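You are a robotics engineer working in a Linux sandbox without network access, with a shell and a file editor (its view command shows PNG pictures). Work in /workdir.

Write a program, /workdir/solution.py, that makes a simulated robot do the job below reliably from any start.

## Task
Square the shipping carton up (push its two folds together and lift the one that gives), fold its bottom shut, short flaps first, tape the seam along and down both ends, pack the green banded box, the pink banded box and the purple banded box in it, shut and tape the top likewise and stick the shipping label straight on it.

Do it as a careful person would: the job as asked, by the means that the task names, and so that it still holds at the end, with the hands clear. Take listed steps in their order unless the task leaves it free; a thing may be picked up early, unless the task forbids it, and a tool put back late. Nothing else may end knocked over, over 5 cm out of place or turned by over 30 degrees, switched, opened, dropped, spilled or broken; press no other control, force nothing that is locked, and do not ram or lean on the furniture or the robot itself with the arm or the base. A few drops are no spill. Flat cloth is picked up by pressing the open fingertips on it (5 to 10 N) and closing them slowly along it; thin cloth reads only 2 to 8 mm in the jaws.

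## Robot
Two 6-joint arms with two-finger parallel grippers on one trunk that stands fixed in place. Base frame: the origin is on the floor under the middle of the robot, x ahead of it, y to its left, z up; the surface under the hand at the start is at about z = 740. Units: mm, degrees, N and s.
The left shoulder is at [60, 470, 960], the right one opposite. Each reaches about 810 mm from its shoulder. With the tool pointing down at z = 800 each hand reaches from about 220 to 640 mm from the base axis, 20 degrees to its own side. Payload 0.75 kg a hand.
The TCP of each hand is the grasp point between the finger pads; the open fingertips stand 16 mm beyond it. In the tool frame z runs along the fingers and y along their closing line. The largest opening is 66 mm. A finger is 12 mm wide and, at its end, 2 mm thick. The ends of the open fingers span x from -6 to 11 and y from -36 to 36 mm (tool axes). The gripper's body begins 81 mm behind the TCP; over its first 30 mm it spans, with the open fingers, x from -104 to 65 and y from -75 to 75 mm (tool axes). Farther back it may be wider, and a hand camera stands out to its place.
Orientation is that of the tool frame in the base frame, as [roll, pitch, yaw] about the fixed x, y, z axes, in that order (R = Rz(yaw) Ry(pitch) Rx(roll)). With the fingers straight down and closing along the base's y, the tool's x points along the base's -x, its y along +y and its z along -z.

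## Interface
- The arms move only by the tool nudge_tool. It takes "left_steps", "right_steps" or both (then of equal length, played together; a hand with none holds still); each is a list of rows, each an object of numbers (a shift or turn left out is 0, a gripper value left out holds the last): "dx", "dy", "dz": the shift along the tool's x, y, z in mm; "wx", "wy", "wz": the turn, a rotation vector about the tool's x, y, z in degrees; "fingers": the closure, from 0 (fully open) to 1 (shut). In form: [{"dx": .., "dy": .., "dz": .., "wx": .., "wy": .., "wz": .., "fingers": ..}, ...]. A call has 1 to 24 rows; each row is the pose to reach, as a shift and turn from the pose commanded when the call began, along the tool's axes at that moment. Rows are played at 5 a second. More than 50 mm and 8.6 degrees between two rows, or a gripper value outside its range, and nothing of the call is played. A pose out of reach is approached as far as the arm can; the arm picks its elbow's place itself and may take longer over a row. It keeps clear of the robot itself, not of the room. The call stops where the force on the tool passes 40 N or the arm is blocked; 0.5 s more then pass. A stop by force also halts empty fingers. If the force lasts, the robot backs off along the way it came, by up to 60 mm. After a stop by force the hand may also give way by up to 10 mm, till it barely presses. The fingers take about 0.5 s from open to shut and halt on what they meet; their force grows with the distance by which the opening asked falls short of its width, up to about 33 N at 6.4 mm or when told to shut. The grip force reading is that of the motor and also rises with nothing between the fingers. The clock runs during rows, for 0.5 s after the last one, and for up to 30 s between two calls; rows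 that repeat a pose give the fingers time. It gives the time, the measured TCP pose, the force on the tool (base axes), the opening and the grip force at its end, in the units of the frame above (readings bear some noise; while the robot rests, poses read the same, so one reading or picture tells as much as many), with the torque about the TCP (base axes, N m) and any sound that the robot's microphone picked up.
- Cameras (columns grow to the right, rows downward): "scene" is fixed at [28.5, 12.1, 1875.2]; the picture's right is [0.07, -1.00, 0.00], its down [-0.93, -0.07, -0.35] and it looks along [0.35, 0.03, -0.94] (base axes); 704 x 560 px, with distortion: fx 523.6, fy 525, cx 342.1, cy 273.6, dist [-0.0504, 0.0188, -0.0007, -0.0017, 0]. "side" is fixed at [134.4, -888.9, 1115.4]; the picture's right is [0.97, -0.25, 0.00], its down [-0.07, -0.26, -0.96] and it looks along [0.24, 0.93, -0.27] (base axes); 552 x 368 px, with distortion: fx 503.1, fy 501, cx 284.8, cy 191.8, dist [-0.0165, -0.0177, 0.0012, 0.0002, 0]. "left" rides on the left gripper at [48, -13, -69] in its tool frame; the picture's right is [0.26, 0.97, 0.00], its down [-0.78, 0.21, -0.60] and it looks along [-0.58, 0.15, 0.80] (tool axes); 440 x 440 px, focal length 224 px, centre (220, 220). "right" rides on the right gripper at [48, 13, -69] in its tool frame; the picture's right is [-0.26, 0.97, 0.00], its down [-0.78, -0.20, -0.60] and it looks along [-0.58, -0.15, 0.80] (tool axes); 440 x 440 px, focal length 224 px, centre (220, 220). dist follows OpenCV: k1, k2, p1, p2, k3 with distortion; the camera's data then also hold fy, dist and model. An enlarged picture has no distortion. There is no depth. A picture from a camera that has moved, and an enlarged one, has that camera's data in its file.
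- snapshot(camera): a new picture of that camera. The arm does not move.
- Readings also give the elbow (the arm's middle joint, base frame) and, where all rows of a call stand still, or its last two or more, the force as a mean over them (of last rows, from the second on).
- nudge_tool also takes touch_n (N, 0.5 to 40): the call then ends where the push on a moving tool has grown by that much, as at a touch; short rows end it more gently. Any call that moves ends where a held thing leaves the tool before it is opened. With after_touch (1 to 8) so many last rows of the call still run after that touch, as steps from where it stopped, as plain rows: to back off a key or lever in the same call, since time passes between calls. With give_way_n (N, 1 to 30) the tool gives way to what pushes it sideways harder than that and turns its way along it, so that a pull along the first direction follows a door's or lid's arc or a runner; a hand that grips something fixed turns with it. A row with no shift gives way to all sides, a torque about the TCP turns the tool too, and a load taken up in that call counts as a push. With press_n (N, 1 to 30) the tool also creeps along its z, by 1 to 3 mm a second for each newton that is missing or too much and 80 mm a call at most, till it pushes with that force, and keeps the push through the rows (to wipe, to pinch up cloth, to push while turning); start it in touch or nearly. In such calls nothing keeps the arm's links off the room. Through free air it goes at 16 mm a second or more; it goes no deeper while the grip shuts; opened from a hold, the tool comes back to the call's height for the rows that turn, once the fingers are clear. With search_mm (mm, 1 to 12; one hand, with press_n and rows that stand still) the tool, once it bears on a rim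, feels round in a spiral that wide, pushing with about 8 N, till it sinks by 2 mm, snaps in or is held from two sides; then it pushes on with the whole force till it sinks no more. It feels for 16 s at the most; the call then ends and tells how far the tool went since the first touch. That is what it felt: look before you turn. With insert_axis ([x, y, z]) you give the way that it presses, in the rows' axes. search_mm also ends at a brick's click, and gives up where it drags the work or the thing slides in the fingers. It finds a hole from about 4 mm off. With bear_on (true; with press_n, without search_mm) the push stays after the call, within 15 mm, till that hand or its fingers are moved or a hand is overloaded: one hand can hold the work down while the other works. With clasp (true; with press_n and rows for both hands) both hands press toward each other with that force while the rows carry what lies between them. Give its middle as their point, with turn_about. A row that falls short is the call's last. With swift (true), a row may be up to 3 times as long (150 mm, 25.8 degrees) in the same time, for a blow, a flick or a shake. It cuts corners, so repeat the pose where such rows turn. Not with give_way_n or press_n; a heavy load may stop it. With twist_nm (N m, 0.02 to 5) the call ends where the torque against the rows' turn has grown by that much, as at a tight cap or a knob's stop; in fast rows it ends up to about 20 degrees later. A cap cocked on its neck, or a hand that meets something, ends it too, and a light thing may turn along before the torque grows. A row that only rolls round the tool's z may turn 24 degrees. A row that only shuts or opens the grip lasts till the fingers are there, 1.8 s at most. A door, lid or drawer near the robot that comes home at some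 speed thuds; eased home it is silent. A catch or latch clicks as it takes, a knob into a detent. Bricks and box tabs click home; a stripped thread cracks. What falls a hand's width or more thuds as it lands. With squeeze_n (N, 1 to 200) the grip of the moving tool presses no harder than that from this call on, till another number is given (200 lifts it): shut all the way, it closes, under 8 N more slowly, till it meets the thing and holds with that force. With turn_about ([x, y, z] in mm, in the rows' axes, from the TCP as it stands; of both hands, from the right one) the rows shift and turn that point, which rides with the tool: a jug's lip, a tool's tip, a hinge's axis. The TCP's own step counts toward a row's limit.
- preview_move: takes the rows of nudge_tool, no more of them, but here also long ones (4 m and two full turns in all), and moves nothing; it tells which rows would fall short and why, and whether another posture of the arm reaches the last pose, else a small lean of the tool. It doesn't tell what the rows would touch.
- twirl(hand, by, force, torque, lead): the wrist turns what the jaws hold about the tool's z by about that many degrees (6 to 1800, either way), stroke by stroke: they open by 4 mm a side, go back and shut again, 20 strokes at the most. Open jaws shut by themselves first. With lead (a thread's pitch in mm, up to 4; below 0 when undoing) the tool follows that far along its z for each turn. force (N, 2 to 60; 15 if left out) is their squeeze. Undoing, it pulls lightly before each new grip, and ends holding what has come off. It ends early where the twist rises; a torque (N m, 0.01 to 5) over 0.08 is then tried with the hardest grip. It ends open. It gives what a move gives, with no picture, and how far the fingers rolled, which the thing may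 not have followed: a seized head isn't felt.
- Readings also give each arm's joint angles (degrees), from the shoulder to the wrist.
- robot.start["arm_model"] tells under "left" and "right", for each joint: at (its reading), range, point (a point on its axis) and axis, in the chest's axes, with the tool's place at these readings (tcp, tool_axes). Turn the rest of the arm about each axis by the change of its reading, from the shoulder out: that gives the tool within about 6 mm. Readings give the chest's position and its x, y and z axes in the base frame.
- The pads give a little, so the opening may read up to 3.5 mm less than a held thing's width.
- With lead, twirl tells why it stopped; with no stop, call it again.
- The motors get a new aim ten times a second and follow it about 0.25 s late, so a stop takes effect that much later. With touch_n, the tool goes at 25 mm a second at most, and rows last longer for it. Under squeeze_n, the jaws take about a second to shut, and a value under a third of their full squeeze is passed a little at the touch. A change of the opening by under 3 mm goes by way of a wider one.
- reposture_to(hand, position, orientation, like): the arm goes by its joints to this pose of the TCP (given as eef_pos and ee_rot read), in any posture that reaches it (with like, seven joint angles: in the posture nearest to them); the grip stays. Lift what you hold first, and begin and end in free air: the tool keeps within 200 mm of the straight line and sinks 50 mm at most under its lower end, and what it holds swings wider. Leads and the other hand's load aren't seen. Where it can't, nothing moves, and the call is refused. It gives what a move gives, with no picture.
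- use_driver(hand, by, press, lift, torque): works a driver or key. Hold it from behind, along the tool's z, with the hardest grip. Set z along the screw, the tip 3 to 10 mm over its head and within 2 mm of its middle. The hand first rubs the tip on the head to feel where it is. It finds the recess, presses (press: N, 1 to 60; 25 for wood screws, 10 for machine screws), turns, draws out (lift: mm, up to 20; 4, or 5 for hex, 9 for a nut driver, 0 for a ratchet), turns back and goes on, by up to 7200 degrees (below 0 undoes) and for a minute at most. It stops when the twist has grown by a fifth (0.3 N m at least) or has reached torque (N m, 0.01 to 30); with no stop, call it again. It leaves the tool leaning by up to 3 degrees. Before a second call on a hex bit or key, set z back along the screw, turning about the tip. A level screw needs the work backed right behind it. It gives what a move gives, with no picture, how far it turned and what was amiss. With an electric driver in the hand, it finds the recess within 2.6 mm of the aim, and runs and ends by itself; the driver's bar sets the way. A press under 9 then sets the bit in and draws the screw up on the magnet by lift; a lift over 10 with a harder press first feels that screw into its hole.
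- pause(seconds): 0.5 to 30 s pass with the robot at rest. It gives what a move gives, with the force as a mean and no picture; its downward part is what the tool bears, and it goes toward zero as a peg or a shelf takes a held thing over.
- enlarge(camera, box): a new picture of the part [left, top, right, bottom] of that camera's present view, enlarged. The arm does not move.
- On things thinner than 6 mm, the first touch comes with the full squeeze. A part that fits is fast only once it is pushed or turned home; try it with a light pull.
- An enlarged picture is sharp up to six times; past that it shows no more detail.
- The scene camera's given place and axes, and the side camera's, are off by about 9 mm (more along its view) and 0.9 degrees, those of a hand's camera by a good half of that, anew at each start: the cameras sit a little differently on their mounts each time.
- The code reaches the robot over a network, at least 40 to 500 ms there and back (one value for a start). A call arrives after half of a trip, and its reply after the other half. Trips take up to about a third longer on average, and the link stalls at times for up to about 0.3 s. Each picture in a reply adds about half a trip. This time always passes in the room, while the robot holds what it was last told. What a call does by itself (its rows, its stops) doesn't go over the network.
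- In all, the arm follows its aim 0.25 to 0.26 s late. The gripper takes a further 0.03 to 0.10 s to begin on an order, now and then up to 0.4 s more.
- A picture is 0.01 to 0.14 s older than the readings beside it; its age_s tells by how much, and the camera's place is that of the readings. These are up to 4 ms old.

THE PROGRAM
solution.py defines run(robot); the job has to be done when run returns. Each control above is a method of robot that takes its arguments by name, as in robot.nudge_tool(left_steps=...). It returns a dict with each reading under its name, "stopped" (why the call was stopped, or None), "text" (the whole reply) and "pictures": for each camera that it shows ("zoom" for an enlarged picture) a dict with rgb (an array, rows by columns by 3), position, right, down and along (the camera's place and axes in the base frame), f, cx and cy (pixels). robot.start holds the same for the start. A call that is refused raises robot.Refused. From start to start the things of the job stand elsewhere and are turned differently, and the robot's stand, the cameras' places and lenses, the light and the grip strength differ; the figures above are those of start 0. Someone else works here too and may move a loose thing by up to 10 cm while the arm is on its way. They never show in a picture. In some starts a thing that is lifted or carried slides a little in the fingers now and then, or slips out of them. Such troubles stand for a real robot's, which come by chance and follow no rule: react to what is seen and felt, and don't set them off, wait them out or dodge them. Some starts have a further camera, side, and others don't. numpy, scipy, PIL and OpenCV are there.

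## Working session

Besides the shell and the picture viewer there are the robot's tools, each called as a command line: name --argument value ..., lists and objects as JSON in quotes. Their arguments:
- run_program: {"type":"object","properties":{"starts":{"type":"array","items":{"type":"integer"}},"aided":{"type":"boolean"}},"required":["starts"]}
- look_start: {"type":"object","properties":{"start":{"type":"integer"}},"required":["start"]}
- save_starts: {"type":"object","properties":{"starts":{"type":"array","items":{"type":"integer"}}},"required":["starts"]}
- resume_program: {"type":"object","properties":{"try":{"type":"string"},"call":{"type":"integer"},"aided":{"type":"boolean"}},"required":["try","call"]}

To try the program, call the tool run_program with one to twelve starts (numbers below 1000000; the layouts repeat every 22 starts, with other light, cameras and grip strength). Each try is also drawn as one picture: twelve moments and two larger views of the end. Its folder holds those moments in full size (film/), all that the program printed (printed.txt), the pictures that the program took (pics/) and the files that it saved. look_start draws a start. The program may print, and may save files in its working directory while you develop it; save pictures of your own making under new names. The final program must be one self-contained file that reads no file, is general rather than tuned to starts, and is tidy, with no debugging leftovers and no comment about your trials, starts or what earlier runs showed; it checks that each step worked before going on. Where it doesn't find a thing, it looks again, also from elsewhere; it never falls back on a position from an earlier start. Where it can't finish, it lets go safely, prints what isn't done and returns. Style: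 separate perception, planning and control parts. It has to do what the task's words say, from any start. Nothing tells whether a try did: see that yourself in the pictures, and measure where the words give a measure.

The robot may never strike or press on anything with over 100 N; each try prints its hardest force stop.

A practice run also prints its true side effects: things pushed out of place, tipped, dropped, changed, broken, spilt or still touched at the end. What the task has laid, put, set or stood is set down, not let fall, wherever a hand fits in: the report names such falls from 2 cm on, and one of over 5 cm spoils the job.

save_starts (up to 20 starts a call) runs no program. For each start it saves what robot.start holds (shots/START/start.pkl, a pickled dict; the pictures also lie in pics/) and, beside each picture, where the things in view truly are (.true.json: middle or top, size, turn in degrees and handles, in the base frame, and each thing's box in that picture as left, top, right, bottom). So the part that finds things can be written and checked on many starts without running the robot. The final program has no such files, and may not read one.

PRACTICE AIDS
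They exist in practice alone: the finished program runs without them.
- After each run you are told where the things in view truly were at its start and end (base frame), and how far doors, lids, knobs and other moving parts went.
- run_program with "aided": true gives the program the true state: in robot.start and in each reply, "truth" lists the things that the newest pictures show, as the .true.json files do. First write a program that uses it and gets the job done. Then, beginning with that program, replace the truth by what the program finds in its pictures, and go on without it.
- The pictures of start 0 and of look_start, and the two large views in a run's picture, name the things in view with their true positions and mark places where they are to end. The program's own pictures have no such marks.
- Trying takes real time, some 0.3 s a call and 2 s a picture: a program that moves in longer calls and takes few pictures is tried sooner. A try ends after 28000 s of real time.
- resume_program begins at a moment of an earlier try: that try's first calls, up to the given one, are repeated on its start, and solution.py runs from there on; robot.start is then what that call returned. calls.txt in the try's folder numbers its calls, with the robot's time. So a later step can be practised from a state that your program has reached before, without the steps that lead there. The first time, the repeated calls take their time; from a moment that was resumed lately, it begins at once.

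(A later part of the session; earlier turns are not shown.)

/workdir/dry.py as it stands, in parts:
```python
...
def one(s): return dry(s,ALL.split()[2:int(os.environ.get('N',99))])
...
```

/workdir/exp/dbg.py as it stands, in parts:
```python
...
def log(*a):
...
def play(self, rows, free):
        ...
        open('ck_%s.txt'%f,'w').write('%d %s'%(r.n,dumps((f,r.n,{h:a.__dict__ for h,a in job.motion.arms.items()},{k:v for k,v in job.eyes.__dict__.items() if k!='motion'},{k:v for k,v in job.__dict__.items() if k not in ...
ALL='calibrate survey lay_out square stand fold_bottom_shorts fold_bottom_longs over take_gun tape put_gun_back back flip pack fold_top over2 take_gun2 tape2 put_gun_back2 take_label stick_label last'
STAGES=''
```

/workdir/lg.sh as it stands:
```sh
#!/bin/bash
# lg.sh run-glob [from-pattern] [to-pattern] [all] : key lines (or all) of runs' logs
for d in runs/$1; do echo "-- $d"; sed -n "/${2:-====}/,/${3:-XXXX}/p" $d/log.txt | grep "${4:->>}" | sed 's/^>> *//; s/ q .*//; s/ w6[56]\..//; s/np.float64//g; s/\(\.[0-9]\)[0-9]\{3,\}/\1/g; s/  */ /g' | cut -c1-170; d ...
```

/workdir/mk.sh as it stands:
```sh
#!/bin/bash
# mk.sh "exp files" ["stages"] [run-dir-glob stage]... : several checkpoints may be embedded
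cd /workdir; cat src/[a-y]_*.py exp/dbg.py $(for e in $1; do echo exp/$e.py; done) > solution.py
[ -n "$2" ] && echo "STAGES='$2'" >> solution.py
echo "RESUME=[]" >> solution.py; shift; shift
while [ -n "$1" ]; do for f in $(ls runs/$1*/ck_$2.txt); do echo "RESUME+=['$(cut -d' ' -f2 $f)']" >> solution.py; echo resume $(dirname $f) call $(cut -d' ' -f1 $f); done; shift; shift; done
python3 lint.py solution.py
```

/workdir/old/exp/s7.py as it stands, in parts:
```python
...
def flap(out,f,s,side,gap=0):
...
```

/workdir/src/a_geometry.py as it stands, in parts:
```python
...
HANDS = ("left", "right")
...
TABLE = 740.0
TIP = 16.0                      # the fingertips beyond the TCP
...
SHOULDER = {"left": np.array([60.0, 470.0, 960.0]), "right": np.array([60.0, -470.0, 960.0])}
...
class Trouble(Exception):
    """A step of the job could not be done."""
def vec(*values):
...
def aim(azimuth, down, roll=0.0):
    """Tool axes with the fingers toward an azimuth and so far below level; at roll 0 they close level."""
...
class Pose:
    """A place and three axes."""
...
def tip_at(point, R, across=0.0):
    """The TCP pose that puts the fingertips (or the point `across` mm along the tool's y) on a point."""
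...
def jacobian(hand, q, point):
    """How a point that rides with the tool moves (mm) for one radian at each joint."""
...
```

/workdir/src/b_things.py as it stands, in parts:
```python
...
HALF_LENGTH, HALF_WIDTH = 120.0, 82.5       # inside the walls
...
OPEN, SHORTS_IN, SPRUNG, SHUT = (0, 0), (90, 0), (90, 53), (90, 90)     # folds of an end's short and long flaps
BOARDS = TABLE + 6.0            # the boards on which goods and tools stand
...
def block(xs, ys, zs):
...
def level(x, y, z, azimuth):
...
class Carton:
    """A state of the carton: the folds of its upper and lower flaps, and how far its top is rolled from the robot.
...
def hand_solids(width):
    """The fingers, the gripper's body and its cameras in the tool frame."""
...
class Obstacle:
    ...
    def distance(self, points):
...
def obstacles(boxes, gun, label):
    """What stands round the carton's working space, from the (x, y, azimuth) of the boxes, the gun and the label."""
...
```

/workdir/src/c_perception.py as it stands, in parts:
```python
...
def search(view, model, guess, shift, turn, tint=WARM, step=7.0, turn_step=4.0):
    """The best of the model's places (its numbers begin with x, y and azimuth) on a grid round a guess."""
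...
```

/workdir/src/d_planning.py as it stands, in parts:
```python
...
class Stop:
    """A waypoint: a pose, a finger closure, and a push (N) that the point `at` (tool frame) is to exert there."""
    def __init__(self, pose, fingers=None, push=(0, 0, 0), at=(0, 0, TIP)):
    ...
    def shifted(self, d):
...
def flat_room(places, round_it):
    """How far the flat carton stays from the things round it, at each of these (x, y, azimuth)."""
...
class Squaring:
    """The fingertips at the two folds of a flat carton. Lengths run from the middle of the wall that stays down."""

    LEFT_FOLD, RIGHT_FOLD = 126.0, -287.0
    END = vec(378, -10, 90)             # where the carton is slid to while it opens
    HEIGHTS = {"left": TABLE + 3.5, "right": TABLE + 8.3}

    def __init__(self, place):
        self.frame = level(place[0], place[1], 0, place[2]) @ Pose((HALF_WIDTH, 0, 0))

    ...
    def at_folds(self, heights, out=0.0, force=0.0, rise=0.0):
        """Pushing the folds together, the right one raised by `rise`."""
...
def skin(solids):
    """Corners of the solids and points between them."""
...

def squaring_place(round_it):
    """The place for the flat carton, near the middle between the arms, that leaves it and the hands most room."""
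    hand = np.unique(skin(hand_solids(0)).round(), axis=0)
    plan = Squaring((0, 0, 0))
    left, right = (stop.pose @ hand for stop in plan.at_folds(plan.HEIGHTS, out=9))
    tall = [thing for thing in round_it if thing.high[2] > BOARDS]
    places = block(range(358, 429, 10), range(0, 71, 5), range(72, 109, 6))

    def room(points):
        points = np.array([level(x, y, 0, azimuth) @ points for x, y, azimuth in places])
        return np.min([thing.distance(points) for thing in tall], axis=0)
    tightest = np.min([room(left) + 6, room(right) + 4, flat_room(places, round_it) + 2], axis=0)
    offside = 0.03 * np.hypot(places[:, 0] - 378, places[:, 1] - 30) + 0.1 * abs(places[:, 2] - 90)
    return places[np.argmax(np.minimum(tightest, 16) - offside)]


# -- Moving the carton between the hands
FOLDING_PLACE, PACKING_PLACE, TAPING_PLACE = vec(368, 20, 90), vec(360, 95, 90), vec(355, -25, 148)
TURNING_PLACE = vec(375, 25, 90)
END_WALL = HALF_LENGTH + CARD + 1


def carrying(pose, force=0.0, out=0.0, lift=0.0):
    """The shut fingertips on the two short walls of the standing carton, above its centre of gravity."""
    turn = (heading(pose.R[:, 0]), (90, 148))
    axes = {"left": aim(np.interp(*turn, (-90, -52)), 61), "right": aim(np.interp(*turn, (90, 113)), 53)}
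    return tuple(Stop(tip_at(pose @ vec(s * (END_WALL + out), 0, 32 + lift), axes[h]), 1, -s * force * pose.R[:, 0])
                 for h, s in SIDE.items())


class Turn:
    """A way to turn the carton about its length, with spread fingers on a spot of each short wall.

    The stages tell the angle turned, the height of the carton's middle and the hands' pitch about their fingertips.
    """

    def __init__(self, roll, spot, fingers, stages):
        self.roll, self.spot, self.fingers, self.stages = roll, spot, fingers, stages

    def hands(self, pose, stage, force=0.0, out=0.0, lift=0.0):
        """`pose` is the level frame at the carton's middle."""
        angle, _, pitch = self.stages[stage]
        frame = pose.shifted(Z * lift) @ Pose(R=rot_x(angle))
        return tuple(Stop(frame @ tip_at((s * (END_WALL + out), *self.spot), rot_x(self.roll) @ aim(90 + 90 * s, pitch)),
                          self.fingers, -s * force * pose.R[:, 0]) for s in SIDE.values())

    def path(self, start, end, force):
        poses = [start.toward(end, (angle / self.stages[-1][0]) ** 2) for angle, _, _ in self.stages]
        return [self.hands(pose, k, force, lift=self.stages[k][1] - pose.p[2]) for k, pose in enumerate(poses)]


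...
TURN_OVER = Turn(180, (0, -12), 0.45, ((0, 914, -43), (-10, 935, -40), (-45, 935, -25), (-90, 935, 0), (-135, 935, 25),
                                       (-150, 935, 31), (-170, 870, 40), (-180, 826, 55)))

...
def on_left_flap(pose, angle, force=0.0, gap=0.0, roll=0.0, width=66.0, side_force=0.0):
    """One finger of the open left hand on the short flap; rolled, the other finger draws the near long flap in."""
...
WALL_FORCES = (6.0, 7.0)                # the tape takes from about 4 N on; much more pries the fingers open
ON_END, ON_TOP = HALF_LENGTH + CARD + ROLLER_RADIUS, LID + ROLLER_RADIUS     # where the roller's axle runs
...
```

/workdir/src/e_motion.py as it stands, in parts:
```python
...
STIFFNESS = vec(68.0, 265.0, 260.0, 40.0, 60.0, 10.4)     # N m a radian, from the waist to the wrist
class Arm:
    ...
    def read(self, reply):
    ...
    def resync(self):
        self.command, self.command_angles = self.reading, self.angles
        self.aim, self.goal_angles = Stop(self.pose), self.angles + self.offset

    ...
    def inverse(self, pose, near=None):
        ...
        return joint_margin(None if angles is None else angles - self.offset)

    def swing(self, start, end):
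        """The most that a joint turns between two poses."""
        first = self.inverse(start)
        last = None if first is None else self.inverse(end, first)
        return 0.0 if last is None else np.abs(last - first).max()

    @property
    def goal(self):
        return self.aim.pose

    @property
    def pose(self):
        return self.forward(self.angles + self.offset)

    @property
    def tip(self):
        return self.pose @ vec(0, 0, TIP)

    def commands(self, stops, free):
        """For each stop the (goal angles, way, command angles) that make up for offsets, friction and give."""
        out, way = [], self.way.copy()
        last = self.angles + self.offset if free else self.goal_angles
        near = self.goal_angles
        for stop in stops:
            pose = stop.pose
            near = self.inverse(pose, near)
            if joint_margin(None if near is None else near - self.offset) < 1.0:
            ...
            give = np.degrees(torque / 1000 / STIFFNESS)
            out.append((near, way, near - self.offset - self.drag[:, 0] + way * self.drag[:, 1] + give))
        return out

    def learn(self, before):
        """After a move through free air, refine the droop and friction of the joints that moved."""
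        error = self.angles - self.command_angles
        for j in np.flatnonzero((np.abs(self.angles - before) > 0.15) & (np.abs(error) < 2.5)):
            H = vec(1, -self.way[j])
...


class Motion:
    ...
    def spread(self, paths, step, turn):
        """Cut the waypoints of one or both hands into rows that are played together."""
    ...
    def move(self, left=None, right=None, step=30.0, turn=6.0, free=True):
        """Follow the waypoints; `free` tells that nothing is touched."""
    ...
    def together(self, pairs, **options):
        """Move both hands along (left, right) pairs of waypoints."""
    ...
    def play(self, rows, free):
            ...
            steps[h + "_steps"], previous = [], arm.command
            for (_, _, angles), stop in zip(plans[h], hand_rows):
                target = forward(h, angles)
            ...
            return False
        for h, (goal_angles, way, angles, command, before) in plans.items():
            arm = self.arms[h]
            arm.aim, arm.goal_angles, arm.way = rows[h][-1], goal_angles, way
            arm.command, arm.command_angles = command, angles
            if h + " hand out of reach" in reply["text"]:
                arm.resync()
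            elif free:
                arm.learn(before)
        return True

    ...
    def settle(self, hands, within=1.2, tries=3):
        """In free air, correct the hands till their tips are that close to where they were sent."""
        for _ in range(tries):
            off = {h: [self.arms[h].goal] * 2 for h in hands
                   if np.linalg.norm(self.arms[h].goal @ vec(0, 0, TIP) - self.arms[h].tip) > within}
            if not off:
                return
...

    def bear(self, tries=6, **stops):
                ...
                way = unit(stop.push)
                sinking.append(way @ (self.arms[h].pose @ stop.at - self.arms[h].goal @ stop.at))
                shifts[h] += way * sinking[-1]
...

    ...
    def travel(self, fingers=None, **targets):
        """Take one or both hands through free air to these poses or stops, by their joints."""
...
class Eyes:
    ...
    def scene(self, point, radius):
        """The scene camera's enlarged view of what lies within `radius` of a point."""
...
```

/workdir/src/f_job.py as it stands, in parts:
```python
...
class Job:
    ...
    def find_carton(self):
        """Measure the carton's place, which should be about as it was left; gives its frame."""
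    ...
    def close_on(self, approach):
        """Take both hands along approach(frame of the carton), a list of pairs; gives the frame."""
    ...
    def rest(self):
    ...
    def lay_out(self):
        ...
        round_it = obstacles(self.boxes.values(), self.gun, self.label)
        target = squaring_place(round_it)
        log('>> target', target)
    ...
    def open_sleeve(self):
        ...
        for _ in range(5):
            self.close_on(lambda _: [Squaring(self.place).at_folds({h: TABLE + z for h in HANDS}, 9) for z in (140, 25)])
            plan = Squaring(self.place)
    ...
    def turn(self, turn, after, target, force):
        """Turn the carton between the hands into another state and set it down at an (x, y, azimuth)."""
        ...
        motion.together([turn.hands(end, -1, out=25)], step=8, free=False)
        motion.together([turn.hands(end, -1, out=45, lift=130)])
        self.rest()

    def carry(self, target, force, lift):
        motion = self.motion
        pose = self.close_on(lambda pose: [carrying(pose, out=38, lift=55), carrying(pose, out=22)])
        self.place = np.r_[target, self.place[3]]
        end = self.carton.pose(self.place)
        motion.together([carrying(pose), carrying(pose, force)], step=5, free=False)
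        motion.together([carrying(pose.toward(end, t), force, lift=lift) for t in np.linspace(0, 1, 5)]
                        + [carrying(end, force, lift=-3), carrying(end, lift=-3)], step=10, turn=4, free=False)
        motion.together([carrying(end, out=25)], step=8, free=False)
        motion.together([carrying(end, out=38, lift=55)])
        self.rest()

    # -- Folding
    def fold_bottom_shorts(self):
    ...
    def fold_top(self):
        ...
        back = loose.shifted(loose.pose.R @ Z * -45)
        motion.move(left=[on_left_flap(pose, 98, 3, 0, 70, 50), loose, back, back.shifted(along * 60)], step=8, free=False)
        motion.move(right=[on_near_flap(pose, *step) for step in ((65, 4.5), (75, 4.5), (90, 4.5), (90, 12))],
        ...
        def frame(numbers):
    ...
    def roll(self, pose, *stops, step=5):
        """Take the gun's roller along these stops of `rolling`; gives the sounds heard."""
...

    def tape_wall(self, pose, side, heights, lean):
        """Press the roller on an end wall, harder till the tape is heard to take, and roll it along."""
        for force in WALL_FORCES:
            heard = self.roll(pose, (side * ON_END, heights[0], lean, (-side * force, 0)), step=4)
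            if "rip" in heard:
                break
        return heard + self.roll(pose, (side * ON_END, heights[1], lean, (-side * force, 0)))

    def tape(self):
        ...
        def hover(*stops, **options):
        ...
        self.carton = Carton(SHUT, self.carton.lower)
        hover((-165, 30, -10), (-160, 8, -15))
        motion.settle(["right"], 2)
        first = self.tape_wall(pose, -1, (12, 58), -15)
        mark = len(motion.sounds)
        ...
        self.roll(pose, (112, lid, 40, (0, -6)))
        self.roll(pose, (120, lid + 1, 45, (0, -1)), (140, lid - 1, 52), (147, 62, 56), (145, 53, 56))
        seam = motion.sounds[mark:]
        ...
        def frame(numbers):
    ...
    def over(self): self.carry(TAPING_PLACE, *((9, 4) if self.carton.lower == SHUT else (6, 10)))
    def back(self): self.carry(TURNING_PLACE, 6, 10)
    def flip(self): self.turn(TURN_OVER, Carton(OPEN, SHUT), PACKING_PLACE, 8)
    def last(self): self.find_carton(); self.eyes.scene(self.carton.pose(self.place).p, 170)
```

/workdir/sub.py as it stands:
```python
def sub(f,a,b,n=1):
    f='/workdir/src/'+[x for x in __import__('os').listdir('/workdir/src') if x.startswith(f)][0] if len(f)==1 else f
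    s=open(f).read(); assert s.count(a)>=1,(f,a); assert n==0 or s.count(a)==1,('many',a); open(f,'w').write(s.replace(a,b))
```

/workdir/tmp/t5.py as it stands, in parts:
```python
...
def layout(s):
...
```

```bash
cd /workdir && cat tmp/t5.py; cat > tmp/p.py <<'E'
from sub import sub
# learning without the load's give, also from joints that stuck
sub('e','''        """For each stop the (goal angles, way, command angles) that make up for offsets, friction and give."""''',
'''        """For each stop the (goal angles, way, give, command angles); the command makes up for offsets and friction too."""''')
sub('e','out.append((near, way, near - self.offset','out.append((near, way, give, near - self.offset')
sub('e','''    def learn(self, before):
        """After a move through free air, refine the droop and friction of the joints that moved."""
        error = self.angles - self.command_angles
        for j in np.flatnonzero((np.abs(self.angles - before) > 0.15) & (np.abs(error) < 2.5)):''',
'''    def learn(self, before, error):
        """After a move through free air, refine the droop and friction of the joints that moved or should have."""
        driven = np.maximum(np.abs(self.angles - before), np.abs(self.goal_angles - self.offset - before)) > 0.15
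        for j in np.flatnonzero(driven & (np.abs(error) < 2.5)):''')
sub('e','for (_, _, angles), stop in zip','for (*_, angles), stop in zip')
sub('e','for h, (goal_angles, way, angles, command, before) in plans.items():','for h, (goal_angles, way, give, angles, command, before) in plans.items():')
sub('e','''            arm.aim, arm.goal_angles, arm.way = rows[h][-1], goal_angles, way
            arm.command, arm.command_angles = command, angles
''','''            arm.aim, arm.goal_angles, arm.way, arm.command = rows[h][-1], goal_angles, way, command
''')
sub('e','arm.learn(before)','arm.learn(before, arm.angles - angles + give)')
sub('e','''        self.command, self.command_angles = self.reading, self.angles
        self.aim, self.goal_angles = Stop(self.pose), self.angles + self.offset''','''        self.command, self.aim, self.goal_angles = self.reading, Stop(self.pose), self.angles + self.offset''')
sub('e','''    def commands(self, stops, free):''','''    @property
    def error(self):
        """From where the working point was sent to where it is."""
        return self.pose @ self.aim.at - self.goal @ self.aim.at

    def commands(self, stops, free):''')
sub('e','''            off = {h: [self.arms[h].goal] * 2 for h in hands
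                   if np.linalg.norm(self.arms[h].goal @ vec(0, 0, TIP) - self.arms[h].tip) > within}''',
'''            off = {h: [self.arms[h].aim] * 2 for h in hands if np.linalg.norm(self.arms[h].error) > within}''')
sub('e','till their tips are that close','till their working points are that close')
sub('e','sinking.append(way @ (self.arms[h].pose @ stop.at - self.arms[h].goal @ stop.at))','sinking.append(way @ self.arms[h].error)')
# flip
sub('d','(-150, 935, 31), (-170, 870, 40), (-180, 826, 55)))','(-150, 935, 31), (-170, 870, 38), (-180, 826, 43)))')
sub('d','TURNING_PLACE = vec(375, 25, 90)','TURNING_PLACE, TURNED_PLACE = vec(375, 25, 90), vec(365, 10, 90)')
sub('f','''        motion.together([turn.hands(end, -1, out=45, lift=130)])
        self.rest()
''','''        motion.together([turn.hands(end, -1, out=45, lift=130)])
        self.rest()

    def slide(self, target):
        """Push the empty, open carton to the left with the right hand's spread fingers."""
        motion, pose = self.motion, self.find_carton()
        motion.travel(right=pushing(pose, 45, 110))
        pose = self.find_carton()
        self.place = np.r_[target, self.place[3]]
        end = self.carton.pose(self.place)
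        motion.move(right=pushing(pose, 22))
        motion.settle(["right"], 2)
        motion.move(right=[pushing(pose), pushing(end)], step=7, turn=2, free=False)
        motion.move(right=[pushing(end, 25), pushing(end, 45, 130)])
        self.rest()
''')
sub('d','''class Turn:''','''def pushing(pose, out=0.0, lift=0.0):
    """The open right hand on the short wall, flat enough for its body to stay off the flap."""
    return Stop(pose @ tip_at((-END_WALL - out, 0, 12 + lift), aim(0, 43)), 0)


class Turn:''')
sub('f',"def flip(self): self.turn(TURN_OVER, Carton(OPEN, SHUT), PACKING_PLACE, 8)","def flip(self): self.turn(TURN_OVER, Carton(OPEN, SHUT), TURNED_PLACE, 8); self.slide(PACKING_PLACE)")
# top fold: take the push off before the fingers open
sub('f','motion.move(left=[on_left_flap(pose, 98, 3, 0, 70, 50), loose, back, back.shifted(along * 60)], step=8, free=False)',
'''motion.move(left=[on_left_flap(pose, 96, 0, 0, 70, 34), Stop(on_left_flap(pose, 96, 0, 0, 70, 46).pose)], step=8, free=False)
        motion.move(left=[on_left_flap(pose, 96, 0, 0, 70, 48), loose, back, back.shifted(along * 60)], step=8, free=False)''')
# last wall
sub('f','''    def tape_wall(self, pose, side, heights, lean):
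        """Press the roller on an end wall, harder till the tape is heard to take, and roll it along."""
        for force in WALL_FORCES:
            heard = self.roll(pose, (side * ON_END, heights[0], lean, (-side * force, 0)), step=4)
            if "rip" in heard:
                break
        return heard + self.roll(pose, (side * ON_END, heights[1], lean, (-side * force, 0)))
''','''    def tape_wall(self, pose, side, start, end, lean):
        """Press the roller on an end wall, harder till the tape is heard to take, and roll it along."""
        first = len(self.motion.sounds)
        for height in (start, start - 10, start - 20):
            self.roll(pose, (side * (ON_END + 15), height, lean))
            self.motion.settle(["right"], 2.5, 4)
            for force in WALL_FORCES:
                push = (-side * force, 0)
                if "rip" in self.roll(pose, (side * ON_END, height, lean, push), step=4):
                    break
            self.roll(pose, (side * ON_END, height + 20 * np.sign(end - start), lean, push), step=3)
            log('>> wall', self.right.error @ pose.R)
            if self.right.error[2] < 17:                    # else it is caught on the rim
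                break
        self.roll(pose, (side * ON_END, end, lean, push), step=3)
        log('>> wall', self.right.error @ pose.R)
        return self.motion.sounds[first:]
''')
sub('f','''        motion.settle(["right"], 2)
        first = self.tape_wall(pose, -1, (12, 58), -15)''','''        first = self.tape_wall(pose, -1, 14, 58, -15)''')
sub('f','(140, lid - 1, 52), (147, 62, 56), (145, 53, 56))','(142, lid - 1, 52), (152, 62, 56))')
sub('f','''        motion.settle(["right"], 2)
        last = self.tape_wall(pose, 1, (53, -2), 56)''','''        last = self.tape_wall(pose, 1, 49, -2, 56)''')
sub('f','hover((-165, 30, -10), (-160, 8, -15))','hover((-165, 30, -10), (-160, 14, -15))')
E
PYTHONPATH=. python3 tmp/p.py; cat > tmp/a.py <<'E'
exec(open('/workdir/tmp/t5.py').read().split("if __name__")[0])
def comp(place):
    plan=Squaring(place); o=[]
    for h,s in zip(HANDS,plan.at_folds(plan.HEIGHTS,0,1,90)):
        q=inverse(h,s.pose); J=jacobian(h,q,s.pose@s.at); d=J@((s.push@J)/1000/STIFFNESS); o+=[np.linalg.norm(d)]
    return o
for s in range(22):
    b,g,l=layout(s); p=squaring_place(obstacles(b,g,l)); print(s,p,np.round(comp(p),2).tolist(),g)
E
python3 tmp/a.py
```

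```text
exec(open('/workdir/off.py').read()); sys.path.insert(0,'/workdir'); from tr import *
def layout(s):
    T=truth(s); boxes=[vec(*T[c+' banded box']['centre'][:2],T[c+' banded box']['yaw']) for c in BAND_TONES]; l=T['shipping label']; L=level(*l['centre'][:2],0,l['yaw']+90)
    return boxes,vec(*(L@vec(1,145,0))[:2],l['yaw']+95),vec(*l['centre'][:2],l['yaw']+90)
if __name__=='__main__':
  for s in range(22):
    O=obstacles(*layout(s)); t=time.time(); p=squaring_place(O); plan=Squaring(p); hand=skin(hand_solids(0))
    stops=plan.at_folds(plan.HEIGHTS,out=12)+plan.opened(35,0)+plan.opened(60,0)+plan.opened(85,0)
    print(s,p,[round(min(o.distance(st.pose@hand) for o in O if o.high[2]>746)) for st in stops],round(min(o.distance(skin(flat_carton(p))*[1,1,0]+[0,0,700]) for o in O)),'%.1fs'%(time.time()-t))
0 [398.  55.  78.] [3.28, 1.81] [ 401.9 -259.1    7. ]
1 [378.  30.  90.] [2.47, 2.42] [ 514. -272.    5.]
2 [428.  45.  78.] [3.77, 2.04] [ 418.2 -253.9   -1. ]
3 [418.  30.  78.] [3.71, 1.93] [ 415.7 -258.2   -2. ]
4 [378.  30.  84.] [2.79, 1.97] [ 426.1 -263.4    1. ]
5 [368.  35.  84.] [2.66, 1.89] [ 394.9 -260.1    7. ]
6 [368.  30.  90.] [2.38, 2.31] [ 449. -254.    5.]
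7 [378.  40.  84.] [2.74, 1.99] [ 415.2 -266.9   -1. ]
8 [388.  35.  78.] [3.26, 1.7] [ 403.5 -264.     4. ]
9 [358.  15.  90.] [2.36, 2.16] [ 414. -272.    5.]
10 [418.  60. 108.] [2.04, 4.76] [ 380.4 -262.5   18. ]
11 [378.  40.  84.] [2.74, 1.99] [ 408.9 -277.1    7. ]
12 [358.  30.  90.] [2.3, 2.2] [ 420.5 -277.     4. ]
13 [378.  30.  84.] [2.79, 1.97] [ 406.2 -256.9   -1. ]
14 [378.  35.  84.] [2.77, 1.98] [ 414. -272.    5.]
15 [358.  20.  90.] [2.34, 2.17] [ 414. -272.    5.]
16 [378.  30.  90.] [2.47, 2.42] [ 460.1 -268.1    3. ]
17 [358.  20.  90.] [2.34, 2.17] [ 403.9 -261.3    9. ]
18 [378.  35.  84.] [2.77, 1.98] [ 412. -276.    5.]
19 [378.  35.  84.] [2.77, 1.98] [ 414. -272.    5.]
20 [418.  25. 108.] [2.09, 4.51] [ 398.9 -264.1   19. ]
21 [378.  45.  84.] [2.72, 2.0] [ 416.1 -260.1    3. ]
```

```bash
cd /workdir && cat > tmp/p.py <<'E'
from sub import sub
sub('d','''    END = vec(378, -10, 90)             # where the carton is slid to while it opens
''','''    ASIDE = 40.0                        # toward the robot from the middle of the folds, where the arms are stiffer
    END = vec(378, -10, 90)             # where the carton is slid to while it opens
''')
sub('d','tip_at((along, 0, height), aim(90 + 90','tip_at((along, self.ASIDE, height), aim(90 + 90')
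sub('d','''    places = block(range(358, 429, 10), range(0, 71, 5), range(72, 109, 6))
''','''    places = block(range(358, 419, 10), range(0, 71, 5), range(78, 103, 3))
''')
sub('d','''    offside = 0.03 * np.hypot(places[:, 0] - 378, places[:, 1] - 30) + 0.1 * abs(places[:, 2] - 90)
    return places[np.argmax(np.minimum(tightest, 16) - offside)]''','''    offside = 0.03 * np.hypot(places[:, 0] - 378, places[:, 1] - 30) + 0.1 * abs(places[:, 2] - 90)
    # The waists are the softest joints, so the line of the push has to pass near both shoulders
    lever = np.array([max((level(x, y, 0, azimuth).inverse() @ shoulder)[1] for shoulder in SHOULDER.values())
                      for x, y, azimuth in places]) - Squaring.ASIDE
    return places[np.argmax(np.minimum(tightest, 16) - offside - 0.2 * np.maximum(lever - 345, 0))]''')
E
PYTHONPATH=. python3 tmp/p.py; python3 tmp/a.py | cut -c1-40 > tmp/o1; python3 tmp/t5.py | cut -d']' -f2- > tmp/o2; paste tmp/o1 tmp/o2; OMP_NUM_THREADS=1 timeout 550 python3 dry.py 0 2 5 8 9 10 15 17 20 3 | cut -c1-150
```

```text
0 [368.  35.  90.] [2.06, 1.92] [ 401.9 	 [74, 12, 73, 78, 74, 86, 72, 113] 25 1.4s
1 [378.  30.  90.] [2.15, 2.0] [ 514. -2	 [80, 28, 81, 103, 74, 119, 72, 147] 34 1.3s
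2 [358.  40.  90.] [1.98, 1.85] [ 418.2 	 [4, 13, 13, 91, 73, 96, 69, 122] 12 1.2s
3 [358.  40.  90.] [1.98, 1.85] [ 415.7 	 [2, 13, 12, 90, 57, 95, 49, 123] 14 1.2s
4 [378.  30.  90.] [2.15, 2.0] [ 426.1 -	 [83, 14, 81, 84, 74, 101, 72, 131] 17 1.2s
5 [368.  40.  90.] [2.04, 1.94] [ 394.9 	 [17, 11, 27, 76, 74, 84, 72, 110] 30 1.3s
6 [378.  30.  90.] [2.15, 2.0] [ 449. -2	 [22, 13, 30, 92, 74, 104, 72, 138] 16 1.3s
7 [378.  35.  90.] [2.13, 2.02] [ 415.2 	 [83, 16, 81, 80, 74, 95, 72, 127] 21 1.3s
8 [368.  15.  90.] [2.14, 1.87] [ 403.5 	 [2, 13, 12, 76, 69, 88, 58, 118] 9 1.3s
9 [378.  15.  90.] [2.21, 1.96] [ 414. -	 [9, 13, 19, 79, 74, 95, 68, 127] 19 1.3s
10 [368.  60.  87.] [2.03, 1.81] [ 380.4	 [30, 14, 35, 78, 75, 79, 72, 101] 19 1.3s
11 [378.  30.  90.] [2.15, 2.0] [ 408.9 	 [83, 16, 81, 78, 74, 94, 72, 125] 37 1.2s
12 [378.  30.  90.] [2.15, 2.0] [ 420.5 	 [64, 25, 69, 82, 74, 100, 72, 130] 36 1.0s
13 [378.  45.  90.] [2.09, 2.05] [ 406.2	 [29, 13, 38, 77, 74, 89, 72, 118] 22 1.2s
14 [378.  30.  90.] [2.15, 2.0] [ 414. -	 [78, 17, 81, 79, 74, 95, 72, 127] 34 1.1s
15 [378.  30.  90.] [2.15, 2.0] [ 414. -	 [20, 17, 30, 79, 74, 95, 67, 127] 24 1.1s
16 [378.  30.  90.] [2.15, 2.0] [ 460.1 	 [63, 18, 73, 97, 74, 111, 72, 144] 25 1.2s
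17 [358.  25.  90.] [2.04, 1.81] [ 403.9	 [46, 14, 48, 82, 61, 87, 43, 114] 14 1.2s
18 [378.  30.  90.] [2.15, 2.0] [ 412. -	 [44, 18, 54, 79, 74, 95, 72, 127] 38 1.2s
19 [378.  30.  90.] [2.15, 2.0] [ 414. -	 [83, 17, 81, 79, 74, 95, 72, 127] 34 1.2s
20 [358.  40.  93.] [1.93, 2.05] [ 398.9	 [1, 10, 4, 76, 66, 85, 58, 108] 9 1.2s
21 [378.  30.  90.] [2.15, 2.0] [ 416.1 	 [63, 13, 72, 80, 74, 94, 72, 123] 18 1.2s
start r slack n6 4@3 13@9 20@0 23@17 | 
lay_out drag obst-2 n3 -9@8 -3@20 1@0 | met = motion.bear(**named(on_flat(self.place, 7))).values()
square l obst-11 n3 0@20 4@3 5@8 | motion.together([plan.opened(*step) for step in ((35, 7), (4
square r obst-2 n4 -7@8 -6@2 -4@3 -2@9 | met = motion.bear(**named(plan.beside_folds(8)))
fold_bottom_longs l carton n10 5@0 5@2 5@3 5@5 | motion.together([shifted(clear, along * 150 + Z * 30, along 
fold_bottom_longs r carton n10 5@0 5@2 5@3 5@5 | motion.together([shifted(clear, along * 150 + Z * 30, along 
take_gun r obst-1 n1 1@10 | motion.move(right=pivot, step=12, turn=4, free=False)
take_gun r q5 n2 8@20 10@10 | motion.move(right=(gun @ GUN_GRIP).shifted(Z * 50))
put_gun_back r obst-1 n1 1@10 | motion.move(right=pivot[::-1], step=12, turn=4, free=False)
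put_gun_back r q5 n1 13@20 | motion.move(right=pivot[::-1], step=12, turn=4, free=False)
pack l carton n10 -2@0 -2@2 -2@3 -2@5 | motion.move(left=[back, back.shifted(Z * 120)], step=12)
pack l slack n1 19@0 | motion.move(left=grasp.shifted((Z - grasp.R @ Y * grasp.R[2,
fold_top l carton n10 -1@0 -1@2 -1@3 -1@5 | motion.together([shifted(clear, along * 150 + Z * 30, along 
fold_top r carton n10 -1@0 -1@2 -1@3 -1@5 | motion.together([shifted(clear, along * 150 + Z * 30, along 
take_gun2 r obst-1 n1 1@10 | motion.move(right=pivot, step=12, turn=4, free=False)
take_gun2 r q5 n2 8@20 10@10 | motion.move(right=(gun @ GUN_GRIP).shifted(Z * 50))
put_gun_back2 r obst-1 n1 1@10 | motion.move(right=pivot[::-1], step=12, turn=4, free=False)
put_gun_back2 r q5 n1 13@20 | motion.move(right=pivot[::-1], step=12, turn=4, free=False)
take_label r q5 n10 0@2 0@3 0@9 0@15 | motion.move(right=motion.sweep("right", before.shifted(label
stick_label r slack n10 21@0 21@2 21@3 21@5 | motion.move(right=pinching(spot, -100, 16, 25, 16), step=4, 
```

```bash
cd /workdir && cat > tmp/p.py <<'E'
from sub import sub
s=open('src/d_planning.py').read()
a=s.index('def squaring_place'); b=s.index('# -- Moving the carton')
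s=s[:a]+'''def squaring_place(round_it):
    """The flat carton's place and the hands' `aside` that leave most room, near the middle between the arms."""
    hand = np.unique(skin(hand_solids(0)).round(), axis=0)
    tall = [thing for thing in round_it if thing.high[2] > BOARDS]
    places = block(range(358, 419, 10), range(0, 71, 5), range(78, 103, 3))
    frames = [level(x, y, 0, azimuth) for x, y, azimuth in places]
    offside = 0.03 * np.hypot(places[:, 0] - 378, places[:, 1] - 30) + 0.1 * abs(places[:, 2] - 90)
    levers = np.array([max((frame.inverse() @ shoulder)[1] for shoulder in SHOULDER.values()) for frame in frames])
    beside_carton = flat_room(places, round_it) + 2

    def room(points, things):
        points = np.array([frame @ points for frame in frames])
        return np.min([thing.distance(points) for thing in things], axis=0)

    def merit(aside):
        plan = Squaring((0, 0, 0), aside)
        left, right = (stop.pose @ hand for stop in plan.at_folds(plan.HEIGHTS, out=9))
        fingertip = right[right[:, 2] < BOARDS + 6] - Z * 50
        tightest = np.min([room(left, tall) + 6, room(right, tall) + 4, room(fingertip, round_it) + 8, beside_carton], axis=0)
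        # The waists are the softest joints, so the line of the push has to pass near both shoulders
        return np.minimum(tightest, 16) - offside - 0.2 * np.maximum(levers - aside - 345, 0) - 0.02 * abs(aside - 20)
    asides = (0, 20, 40)
    merits = np.array([merit(aside) for aside in asides])
    which, where = np.unravel_index(merits.argmax(), merits.shape)
    return places[where], asides[which]


'''+s[b:]
open('src/d_planning.py','w').write(s)
sub('d','''    ASIDE = 40.0                        # toward the robot from the middle of the folds, where the arms are stiffer
''','')
sub('d','self.ASIDE','self.aside')
sub('d','''    """The fingertips at the two folds of a flat carton. Lengths run from the middle of the wall that stays down."""''',
'''    """The fingertips at the two folds of a flat carton, `aside` toward the robot from their middles.

    Lengths run from the middle of the wall that stays down.
    """''')
sub('d','''    def __init__(self, place):
        self.frame = level(place[0], place[1], 0, place[2]) @ Pose((HALF_WIDTH, 0, 0))''','''    def __init__(self, place, aside):
        self.frame, self.aside = level(place[0], place[1], 0, place[2]) @ Pose((HALF_WIDTH, 0, 0)), aside''')
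sub('f','target = squaring_place(round_it)','target, self.aside = squaring_place(round_it)')
sub('f','Squaring(self.place)','Squaring(self.place, self.aside)',0)
sub('tmp/t5.py','p=squaring_place(O); plan=Squaring(p)','p,asd=squaring_place(O); plan=Squaring(p,asd)')
sub('tmp/t5.py','print(s,p,[','print(s,p,asd,np.round(comp(plan),1).tolist(),round(min(o.distance(stops[1].pose@vec(11,0,16)-Z*50) for o in O)),[')
sub('tmp/t5.py',"if __name__",'''def comp(plan):
    o=[]
    for h,s in zip(HANDS,plan.at_folds(plan.HEIGHTS,0,1,90)):
        q=inverse(h,s.pose); J=jacobian(h,q,s.pose@s.at); d=J@((s.push@J)/1000/STIFFNESS); o+=[np.linalg.norm(d)]
    return o
if __name__''')
E
PYTHONPATH=. python3 tmp/p.py; python3 tmp/t5.py
```

```text
0 [358.  45.  90.] 20 [2.1, 2.0] 15 [83, 11, 81, 76, 92, 80, 92, 104] 20 2.2s
1 [378.  30.  90.] 20 [2.3, 2.2] 11 [75, 27, 84, 102, 94, 118, 92, 147] 34 2.3s
2 [368.  50.  96.] 40 [1.9, 2.4] 3 [2, 12, 12, 76, 71, 95, 69, 122] 9 2.2s
3 [368.  40.  93.] 20 [2.1, 2.4] -1 [1, 5, 3, 74, 58, 85, 50, 114] 10 2.2s
4 [378.  40.  90.] 20 [2.3, 2.2] 7 [85, 14, 95, 77, 94, 90, 92, 120] 27 2.5s
5 [368.  40.  90.] 40 [2.0, 1.9] 11 [17, 11, 27, 76, 74, 84, 72, 110] 30 2.2s
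6 [388.  45.  90.] 20 [2.3, 2.4] 8 [8, 19, 16, 81, 95, 100, 90, 127] 31 2.1s
7 [368.  40.  90.] 20 [2.2, 2.1] 8 [76, 15, 82, 77, 93, 86, 92, 117] 25 2.1s
8 [358.  25.  93.] 40 [2.0, 2.0] -5 [-3, 11, 7, 77, 69, 88, 58, 118] 9 2.1s
9 [378.  35.  93.] 40 [2.0, 2.2] 14 [11, 12, 10, 76, 73, 95, 68, 127] 29 2.3s
10 [368.  60.  87.] 40 [2.0, 1.8] 46 [30, 14, 35, 78, 75, 79, 72, 101] 19 2.3s
11 [378.  30.  87.] 20 [2.4, 2.0] 19 [88, 12, 97, 76, 95, 86, 92, 115] 29 2.3s
12 [378.  30.  90.] 20 [2.3, 2.2] 15 [47, 12, 52, 76, 93, 91, 76, 122] 36 2.1s
13 [358.  50.  90.] 20 [2.1, 2.1] 8 [24, 16, 33, 78, 92, 81, 77, 108] 20 2.1s
14 [368.  30.  90.] 20 [2.2, 2.1] 11 [77, 11, 87, 76, 93, 87, 92, 116] 30 2.1s
15 [368.  30.  90.] 20 [2.2, 2.1] 11 [18, 11, 28, 76, 80, 87, 62, 116] 26 2.0s
16 [378.  35.  90.] 20 [2.3, 2.2] 8 [54, 21, 64, 92, 94, 110, 92, 137] 30 2.0s
17 [368.  30.  90.] 20 [2.2, 2.1] 4 [15, 9, 18, 70, 53, 81, 33, 105] 8 2.3s
18 [368.  30.  90.] 20 [2.2, 2.1] 15 [42, 12, 51, 76, 93, 87, 88, 117] 30 2.8s
19 [368.  30.  90.] 20 [2.2, 2.1] 11 [87, 11, 90, 76, 93, 87, 92, 116] 30 2.7s
20 [358.  40.  93.] 40 [1.9, 2.0] 26 [1, 10, 4, 76, 66, 85, 58, 108] 9 2.6s
21 [368.  40.  90.] 20 [2.2, 2.1] 7 [50, 12, 59, 77, 93, 85, 92, 113] 28 2.5s
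```

```bash
cd /workdir && for d in runs/05[2-6]*; do echo $d $(grep -h ">> met\|>> table\|>> target" $d/log.txt | sed 's/>> //; s/  */ /g' | tr '\n' ' '); done; ./lg.sh '056_start11' "==== square" "==== stand" . | tail -12
```

```text
runs/053_start0
runs/053_start11
runs/053_start14
runs/054_start0 target [378. 55. 84.] met [0. 0. 0.2] [ 0. 0. -1.1] met [0. 0. 3.3] [ 0. 0. -2.1] table [0. 0. 1.] [ 0. 0. -1.6]
runs/054_start14 target [358. 30. 90.] met [ 0. 0. -0.1] [ 0. 0. -1.3] table [ 0. 0. -2.3] [ 0. 0. -1.]
runs/054_start20 target [418. 25. 108.] met [0. 0. 0.4] [0. 0. 1.2] table [0. 0. 0.3] [0. 0. 5.9] table [0. 0. 0.2] [0. 0. 6.2] table [0. 0. 0.1] [0. 0. 5.9] table [0. 0. 0.3] [0. 0. 6.2] table [0. 0. 0.3] [0. 0. 5.9]
runs/054_start8 target [388. 40. 78.] met [0. 0. 1.2] [0. 0. 0.1] table [ 0. 0. -1.] [ 0. 0. -0.6]
runs/055_start11 target [358. 70. 90.] met [ 0. 0. -0.1] [0. 0. 0.] table [0. 0. 0.1] [ 0. 0. -1.5]
runs/055_start14 target [358. 30. 90.] met [0. 0. 0.8] [ 0. 0. -0.8] table [ 0. 0. -1.2] [ 0. 0. -0.9]
runs/055_start2 target [358. 35. 90.] met [0. 0. 2.1] [ 0. 0. -0.2] table [0. 0. 2.1] [0. 0. 5.]
runs/056_start11 target [358. 70. 90.] met [ 0. 0. -0.4] [ 0. 0. -1.2] met [ 0. 0. -0.4] [ 0. 0. -1.9] table [ 0. 0. -0.6] [ 0. 0. -2.5]
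runs/056_start14 target [378. 30. 84.] met [ 0. 0. -1.5] [ 0. 0. -0.] table [ 0. 0. -1.9] [ 0. 0. -0.7]
runs/056_start2 target [358. 35. 90.] met [0. 0. 1.8] [0. 0. 1.9] table [0. 0. 1.5] [0. 0. 6.6]
runs/056_start5 target [428. 50. 108.] met [0. 0. 2.7] [ 0. 0. -0.4] table [0. 0. 2.2] [ 0. 0. -1.1]
 #78 t141 r tip 362 -133 789 err -1.4 1.0 -0.1 r0.7 F 8 -4 -6 w0.1
rise 45 11 span 409.2
 #79 t143 l tip 362 277 742 err 5.6 -2.2 -0.4 r1.3 F 0 14 3 w0.0
 #79 t143 r tip 362 -129 814 err -2.3 0.9 -0.0 r0.9 F 0 -11 -5 w0.1
rise 70 12 span 409.1
 #80 t144 l tip 362 277 742 err 5.9 -2.5 -0.2 r1.3 F 0 16 5 w0.0
 #80 t144 r tip 362 -129 814 err -0.7 1.9 3.7 r1.2 F 0 -16 -4 w0.1
rise 70 15 span 408.5
 #81 t145 l tip 362 277 742 err 4.6 -8.3 -0.3 r1.8 F 2 0 2 w0.0
 #81 t145 r tip 362 -125 834 err -0.8 8.7 5.3 r1.9 F -3 -4 3 w0.1
!! #81 ['stopped in row 4 (right hand): the force on the tool passed its limit at 40 N (the readings are from after the stop); the commanded pose is now the measured one'
TROUBLE the robot stopped (stopped in row 4 (right hand): the force on the tool passed its limit at 40 N (the readings are from after the stop); the commanded pose is now
```

```bash
cd /workdir && cat > tmp/p.py <<'E'
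from sub import sub
sub('e','''        """Follow the waypoints; `free` tells that nothing is touched."""''','''        """Follow the waypoints; `free` tells that nothing is touched.

        The joints' friction alone can set off a force stop, so the rest of the way is tried once more after one.
        """''')
sub('e','''        rows = self.spread(paths, step, turn)
        for h in rows:
            self.arms[h].commands(rows[h], free)
        count = len(next(iter(rows.values())))
        for first in range(0, count, self.ROWS):
            if not self.play({h: r[first:first + self.ROWS] for h, r in rows.items()}, free):
                raise Trouble("the robot stopped (%s)" % self.reply["stopped"])
''','''        idle = {h: arm.aim for h, arm in self.arms.items() if h not in paths}
        rest = self.follow(self.spread(paths, step, turn), free)
        if rest:
            count = len(next(iter(rest.values())))
            rest.update({h: [stop] * count for h, stop in idle.items()})
            if self.follow(self.spread(rest, min(step, 12), turn), False):
                raise Trouble("the robot %s" % self.reply["stopped"])

    def follow(self, rows, free):
        """Play rows in as many calls as it takes; gives the rows that a stop left over."""
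        for h in rows:
            self.arms[h].commands(rows[h], free)            # raises before anything moves if one is out of reach
        for first in range(0, len(next(iter(rows.values()))), self.ROWS):
            if not self.play({h: r[first:first + self.ROWS] for h, r in rows.items()}, free):
                row = re.search(r"row (\\d+)", self.reply["stopped"])
                return {h: r[first:first + self.ROWS][int(row[1]) - 1 if row else -1:] + r[first + self.ROWS:]
                        for h, r in rows.items()}
        return None
''')
sub('a','from functools','import re\nfrom functools')
sub('d','self.LEFT_FOLD + 9, TABLE + 1.2','self.LEFT_FOLD + 8, TABLE + 1.2')
sub('d','self.RIGHT_FOLD - 9, TABLE + 3.3','self.RIGHT_FOLD - 8, TABLE + 3.3')
sub('f','''        pose = self.close_on(lambda pose: [turn.hands(pose, 0, out=45, lift=110), turn.hands(pose, 0, out=22)])
''','''        pose = self.close_on(lambda pose: [turn.hands(pose, 0, out=45, lift=110), turn.hands(pose, 0, out=22)])
        if turn is TURN_OVER: self.eyes.hand("left"); self.eyes.hand("right")
''')
sub('f','''    def last(self): self.find_carton(); self.eyes.scene(self.carton.pose(self.place).p, 170)''','''    def last(self):
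        pose = self.find_carton(); self.eyes.scene(pose.p, 170)
        self.motion.travel(left=pose @ tip_at((160, 20, 70), aim(190, 60))); self.eyes.hand("left"); self.rest()
        self.motion.travel(right=pose @ tip_at((-170, 30, 90), aim(-40, 70))); self.eyes.hand("right"); self.rest()''')
E
PYTHONPATH=. python3 tmp/p.py; grep -h -o "stopped[^']*" runs/*/log.txt | cut -c1-70 | sed 's/[0-9]\+/N/g' | sort | uniq -c; sed -i 's/take_label stick_label last/take_label stick_label last/' exp/dbg.py; OMP_NUM_THREADS=1 timeout 550 python3 dry.py 0 8 | cut -c1-150 | grep -v "n2 5@\|gun"; ./mk.sh ""
```

```text
      1 stopped
      3 stopped (stopped in row N (left hand): the force on the tool passed it
      1 stopped (stopped in row N (right hand): the arm was blocked (hand on s
      1 stopped (stopped in row N (right hand): the force on the tool passed i
      2 stopped in row N (left hand): the arm was blocked (hand on something 
      5 stopped in row N (left hand): the arm was blocked (hand on something o
      6 stopped in row N (left hand): the force on the tool passed its limit 
     10 stopped in row N (left hand): the force on the tool passed its limit a
      1 stopped in row N (left hand): the held thing left the tool; the comman
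      1 stopped in row N (right hand): the arm was blocked (hand on something 
      7 stopped in row N (right hand): the force on the tool passed its limit
     18 stopped in row N (right hand): the force on the tool passed its limit 
start r slack n1 20@0 | 
lay_out drag obst-2 n2 -9@8 1@0 | met = motion.bear(**named(on_flat(self.place, 7))).values()
square l obst-11 n1 0@8 | outcome = self.raise_fold(plan, wanted)
square r obst-2 n1 -3@8 | outcome = self.raise_fold(plan, wanted)
pack l carton n2 -2@0 -2@8 | motion.move(left=[back, back.shifted(Z * 120)], step=12)
pack l slack n1 19@0 | motion.move(left=grasp.shifted((Z - grasp.R @ Y * grasp.R[2,
fold_top l carton n2 -1@0 -1@8 | motion.together([shifted(clear, along * 150 + Z * 30, along 
fold_top r carton n2 -1@0 -1@8 | motion.together([shifted(clear, along * 150 + Z * 30, along 
take_label r q5 n2 1@0 1@8 | motion.move(right=motion.sweep("right", before.shifted(label
stick_label r slack n2 21@0 21@8 | motion.move(right=pinching(spot, -100, 16, 25, 16), step=4, 
```

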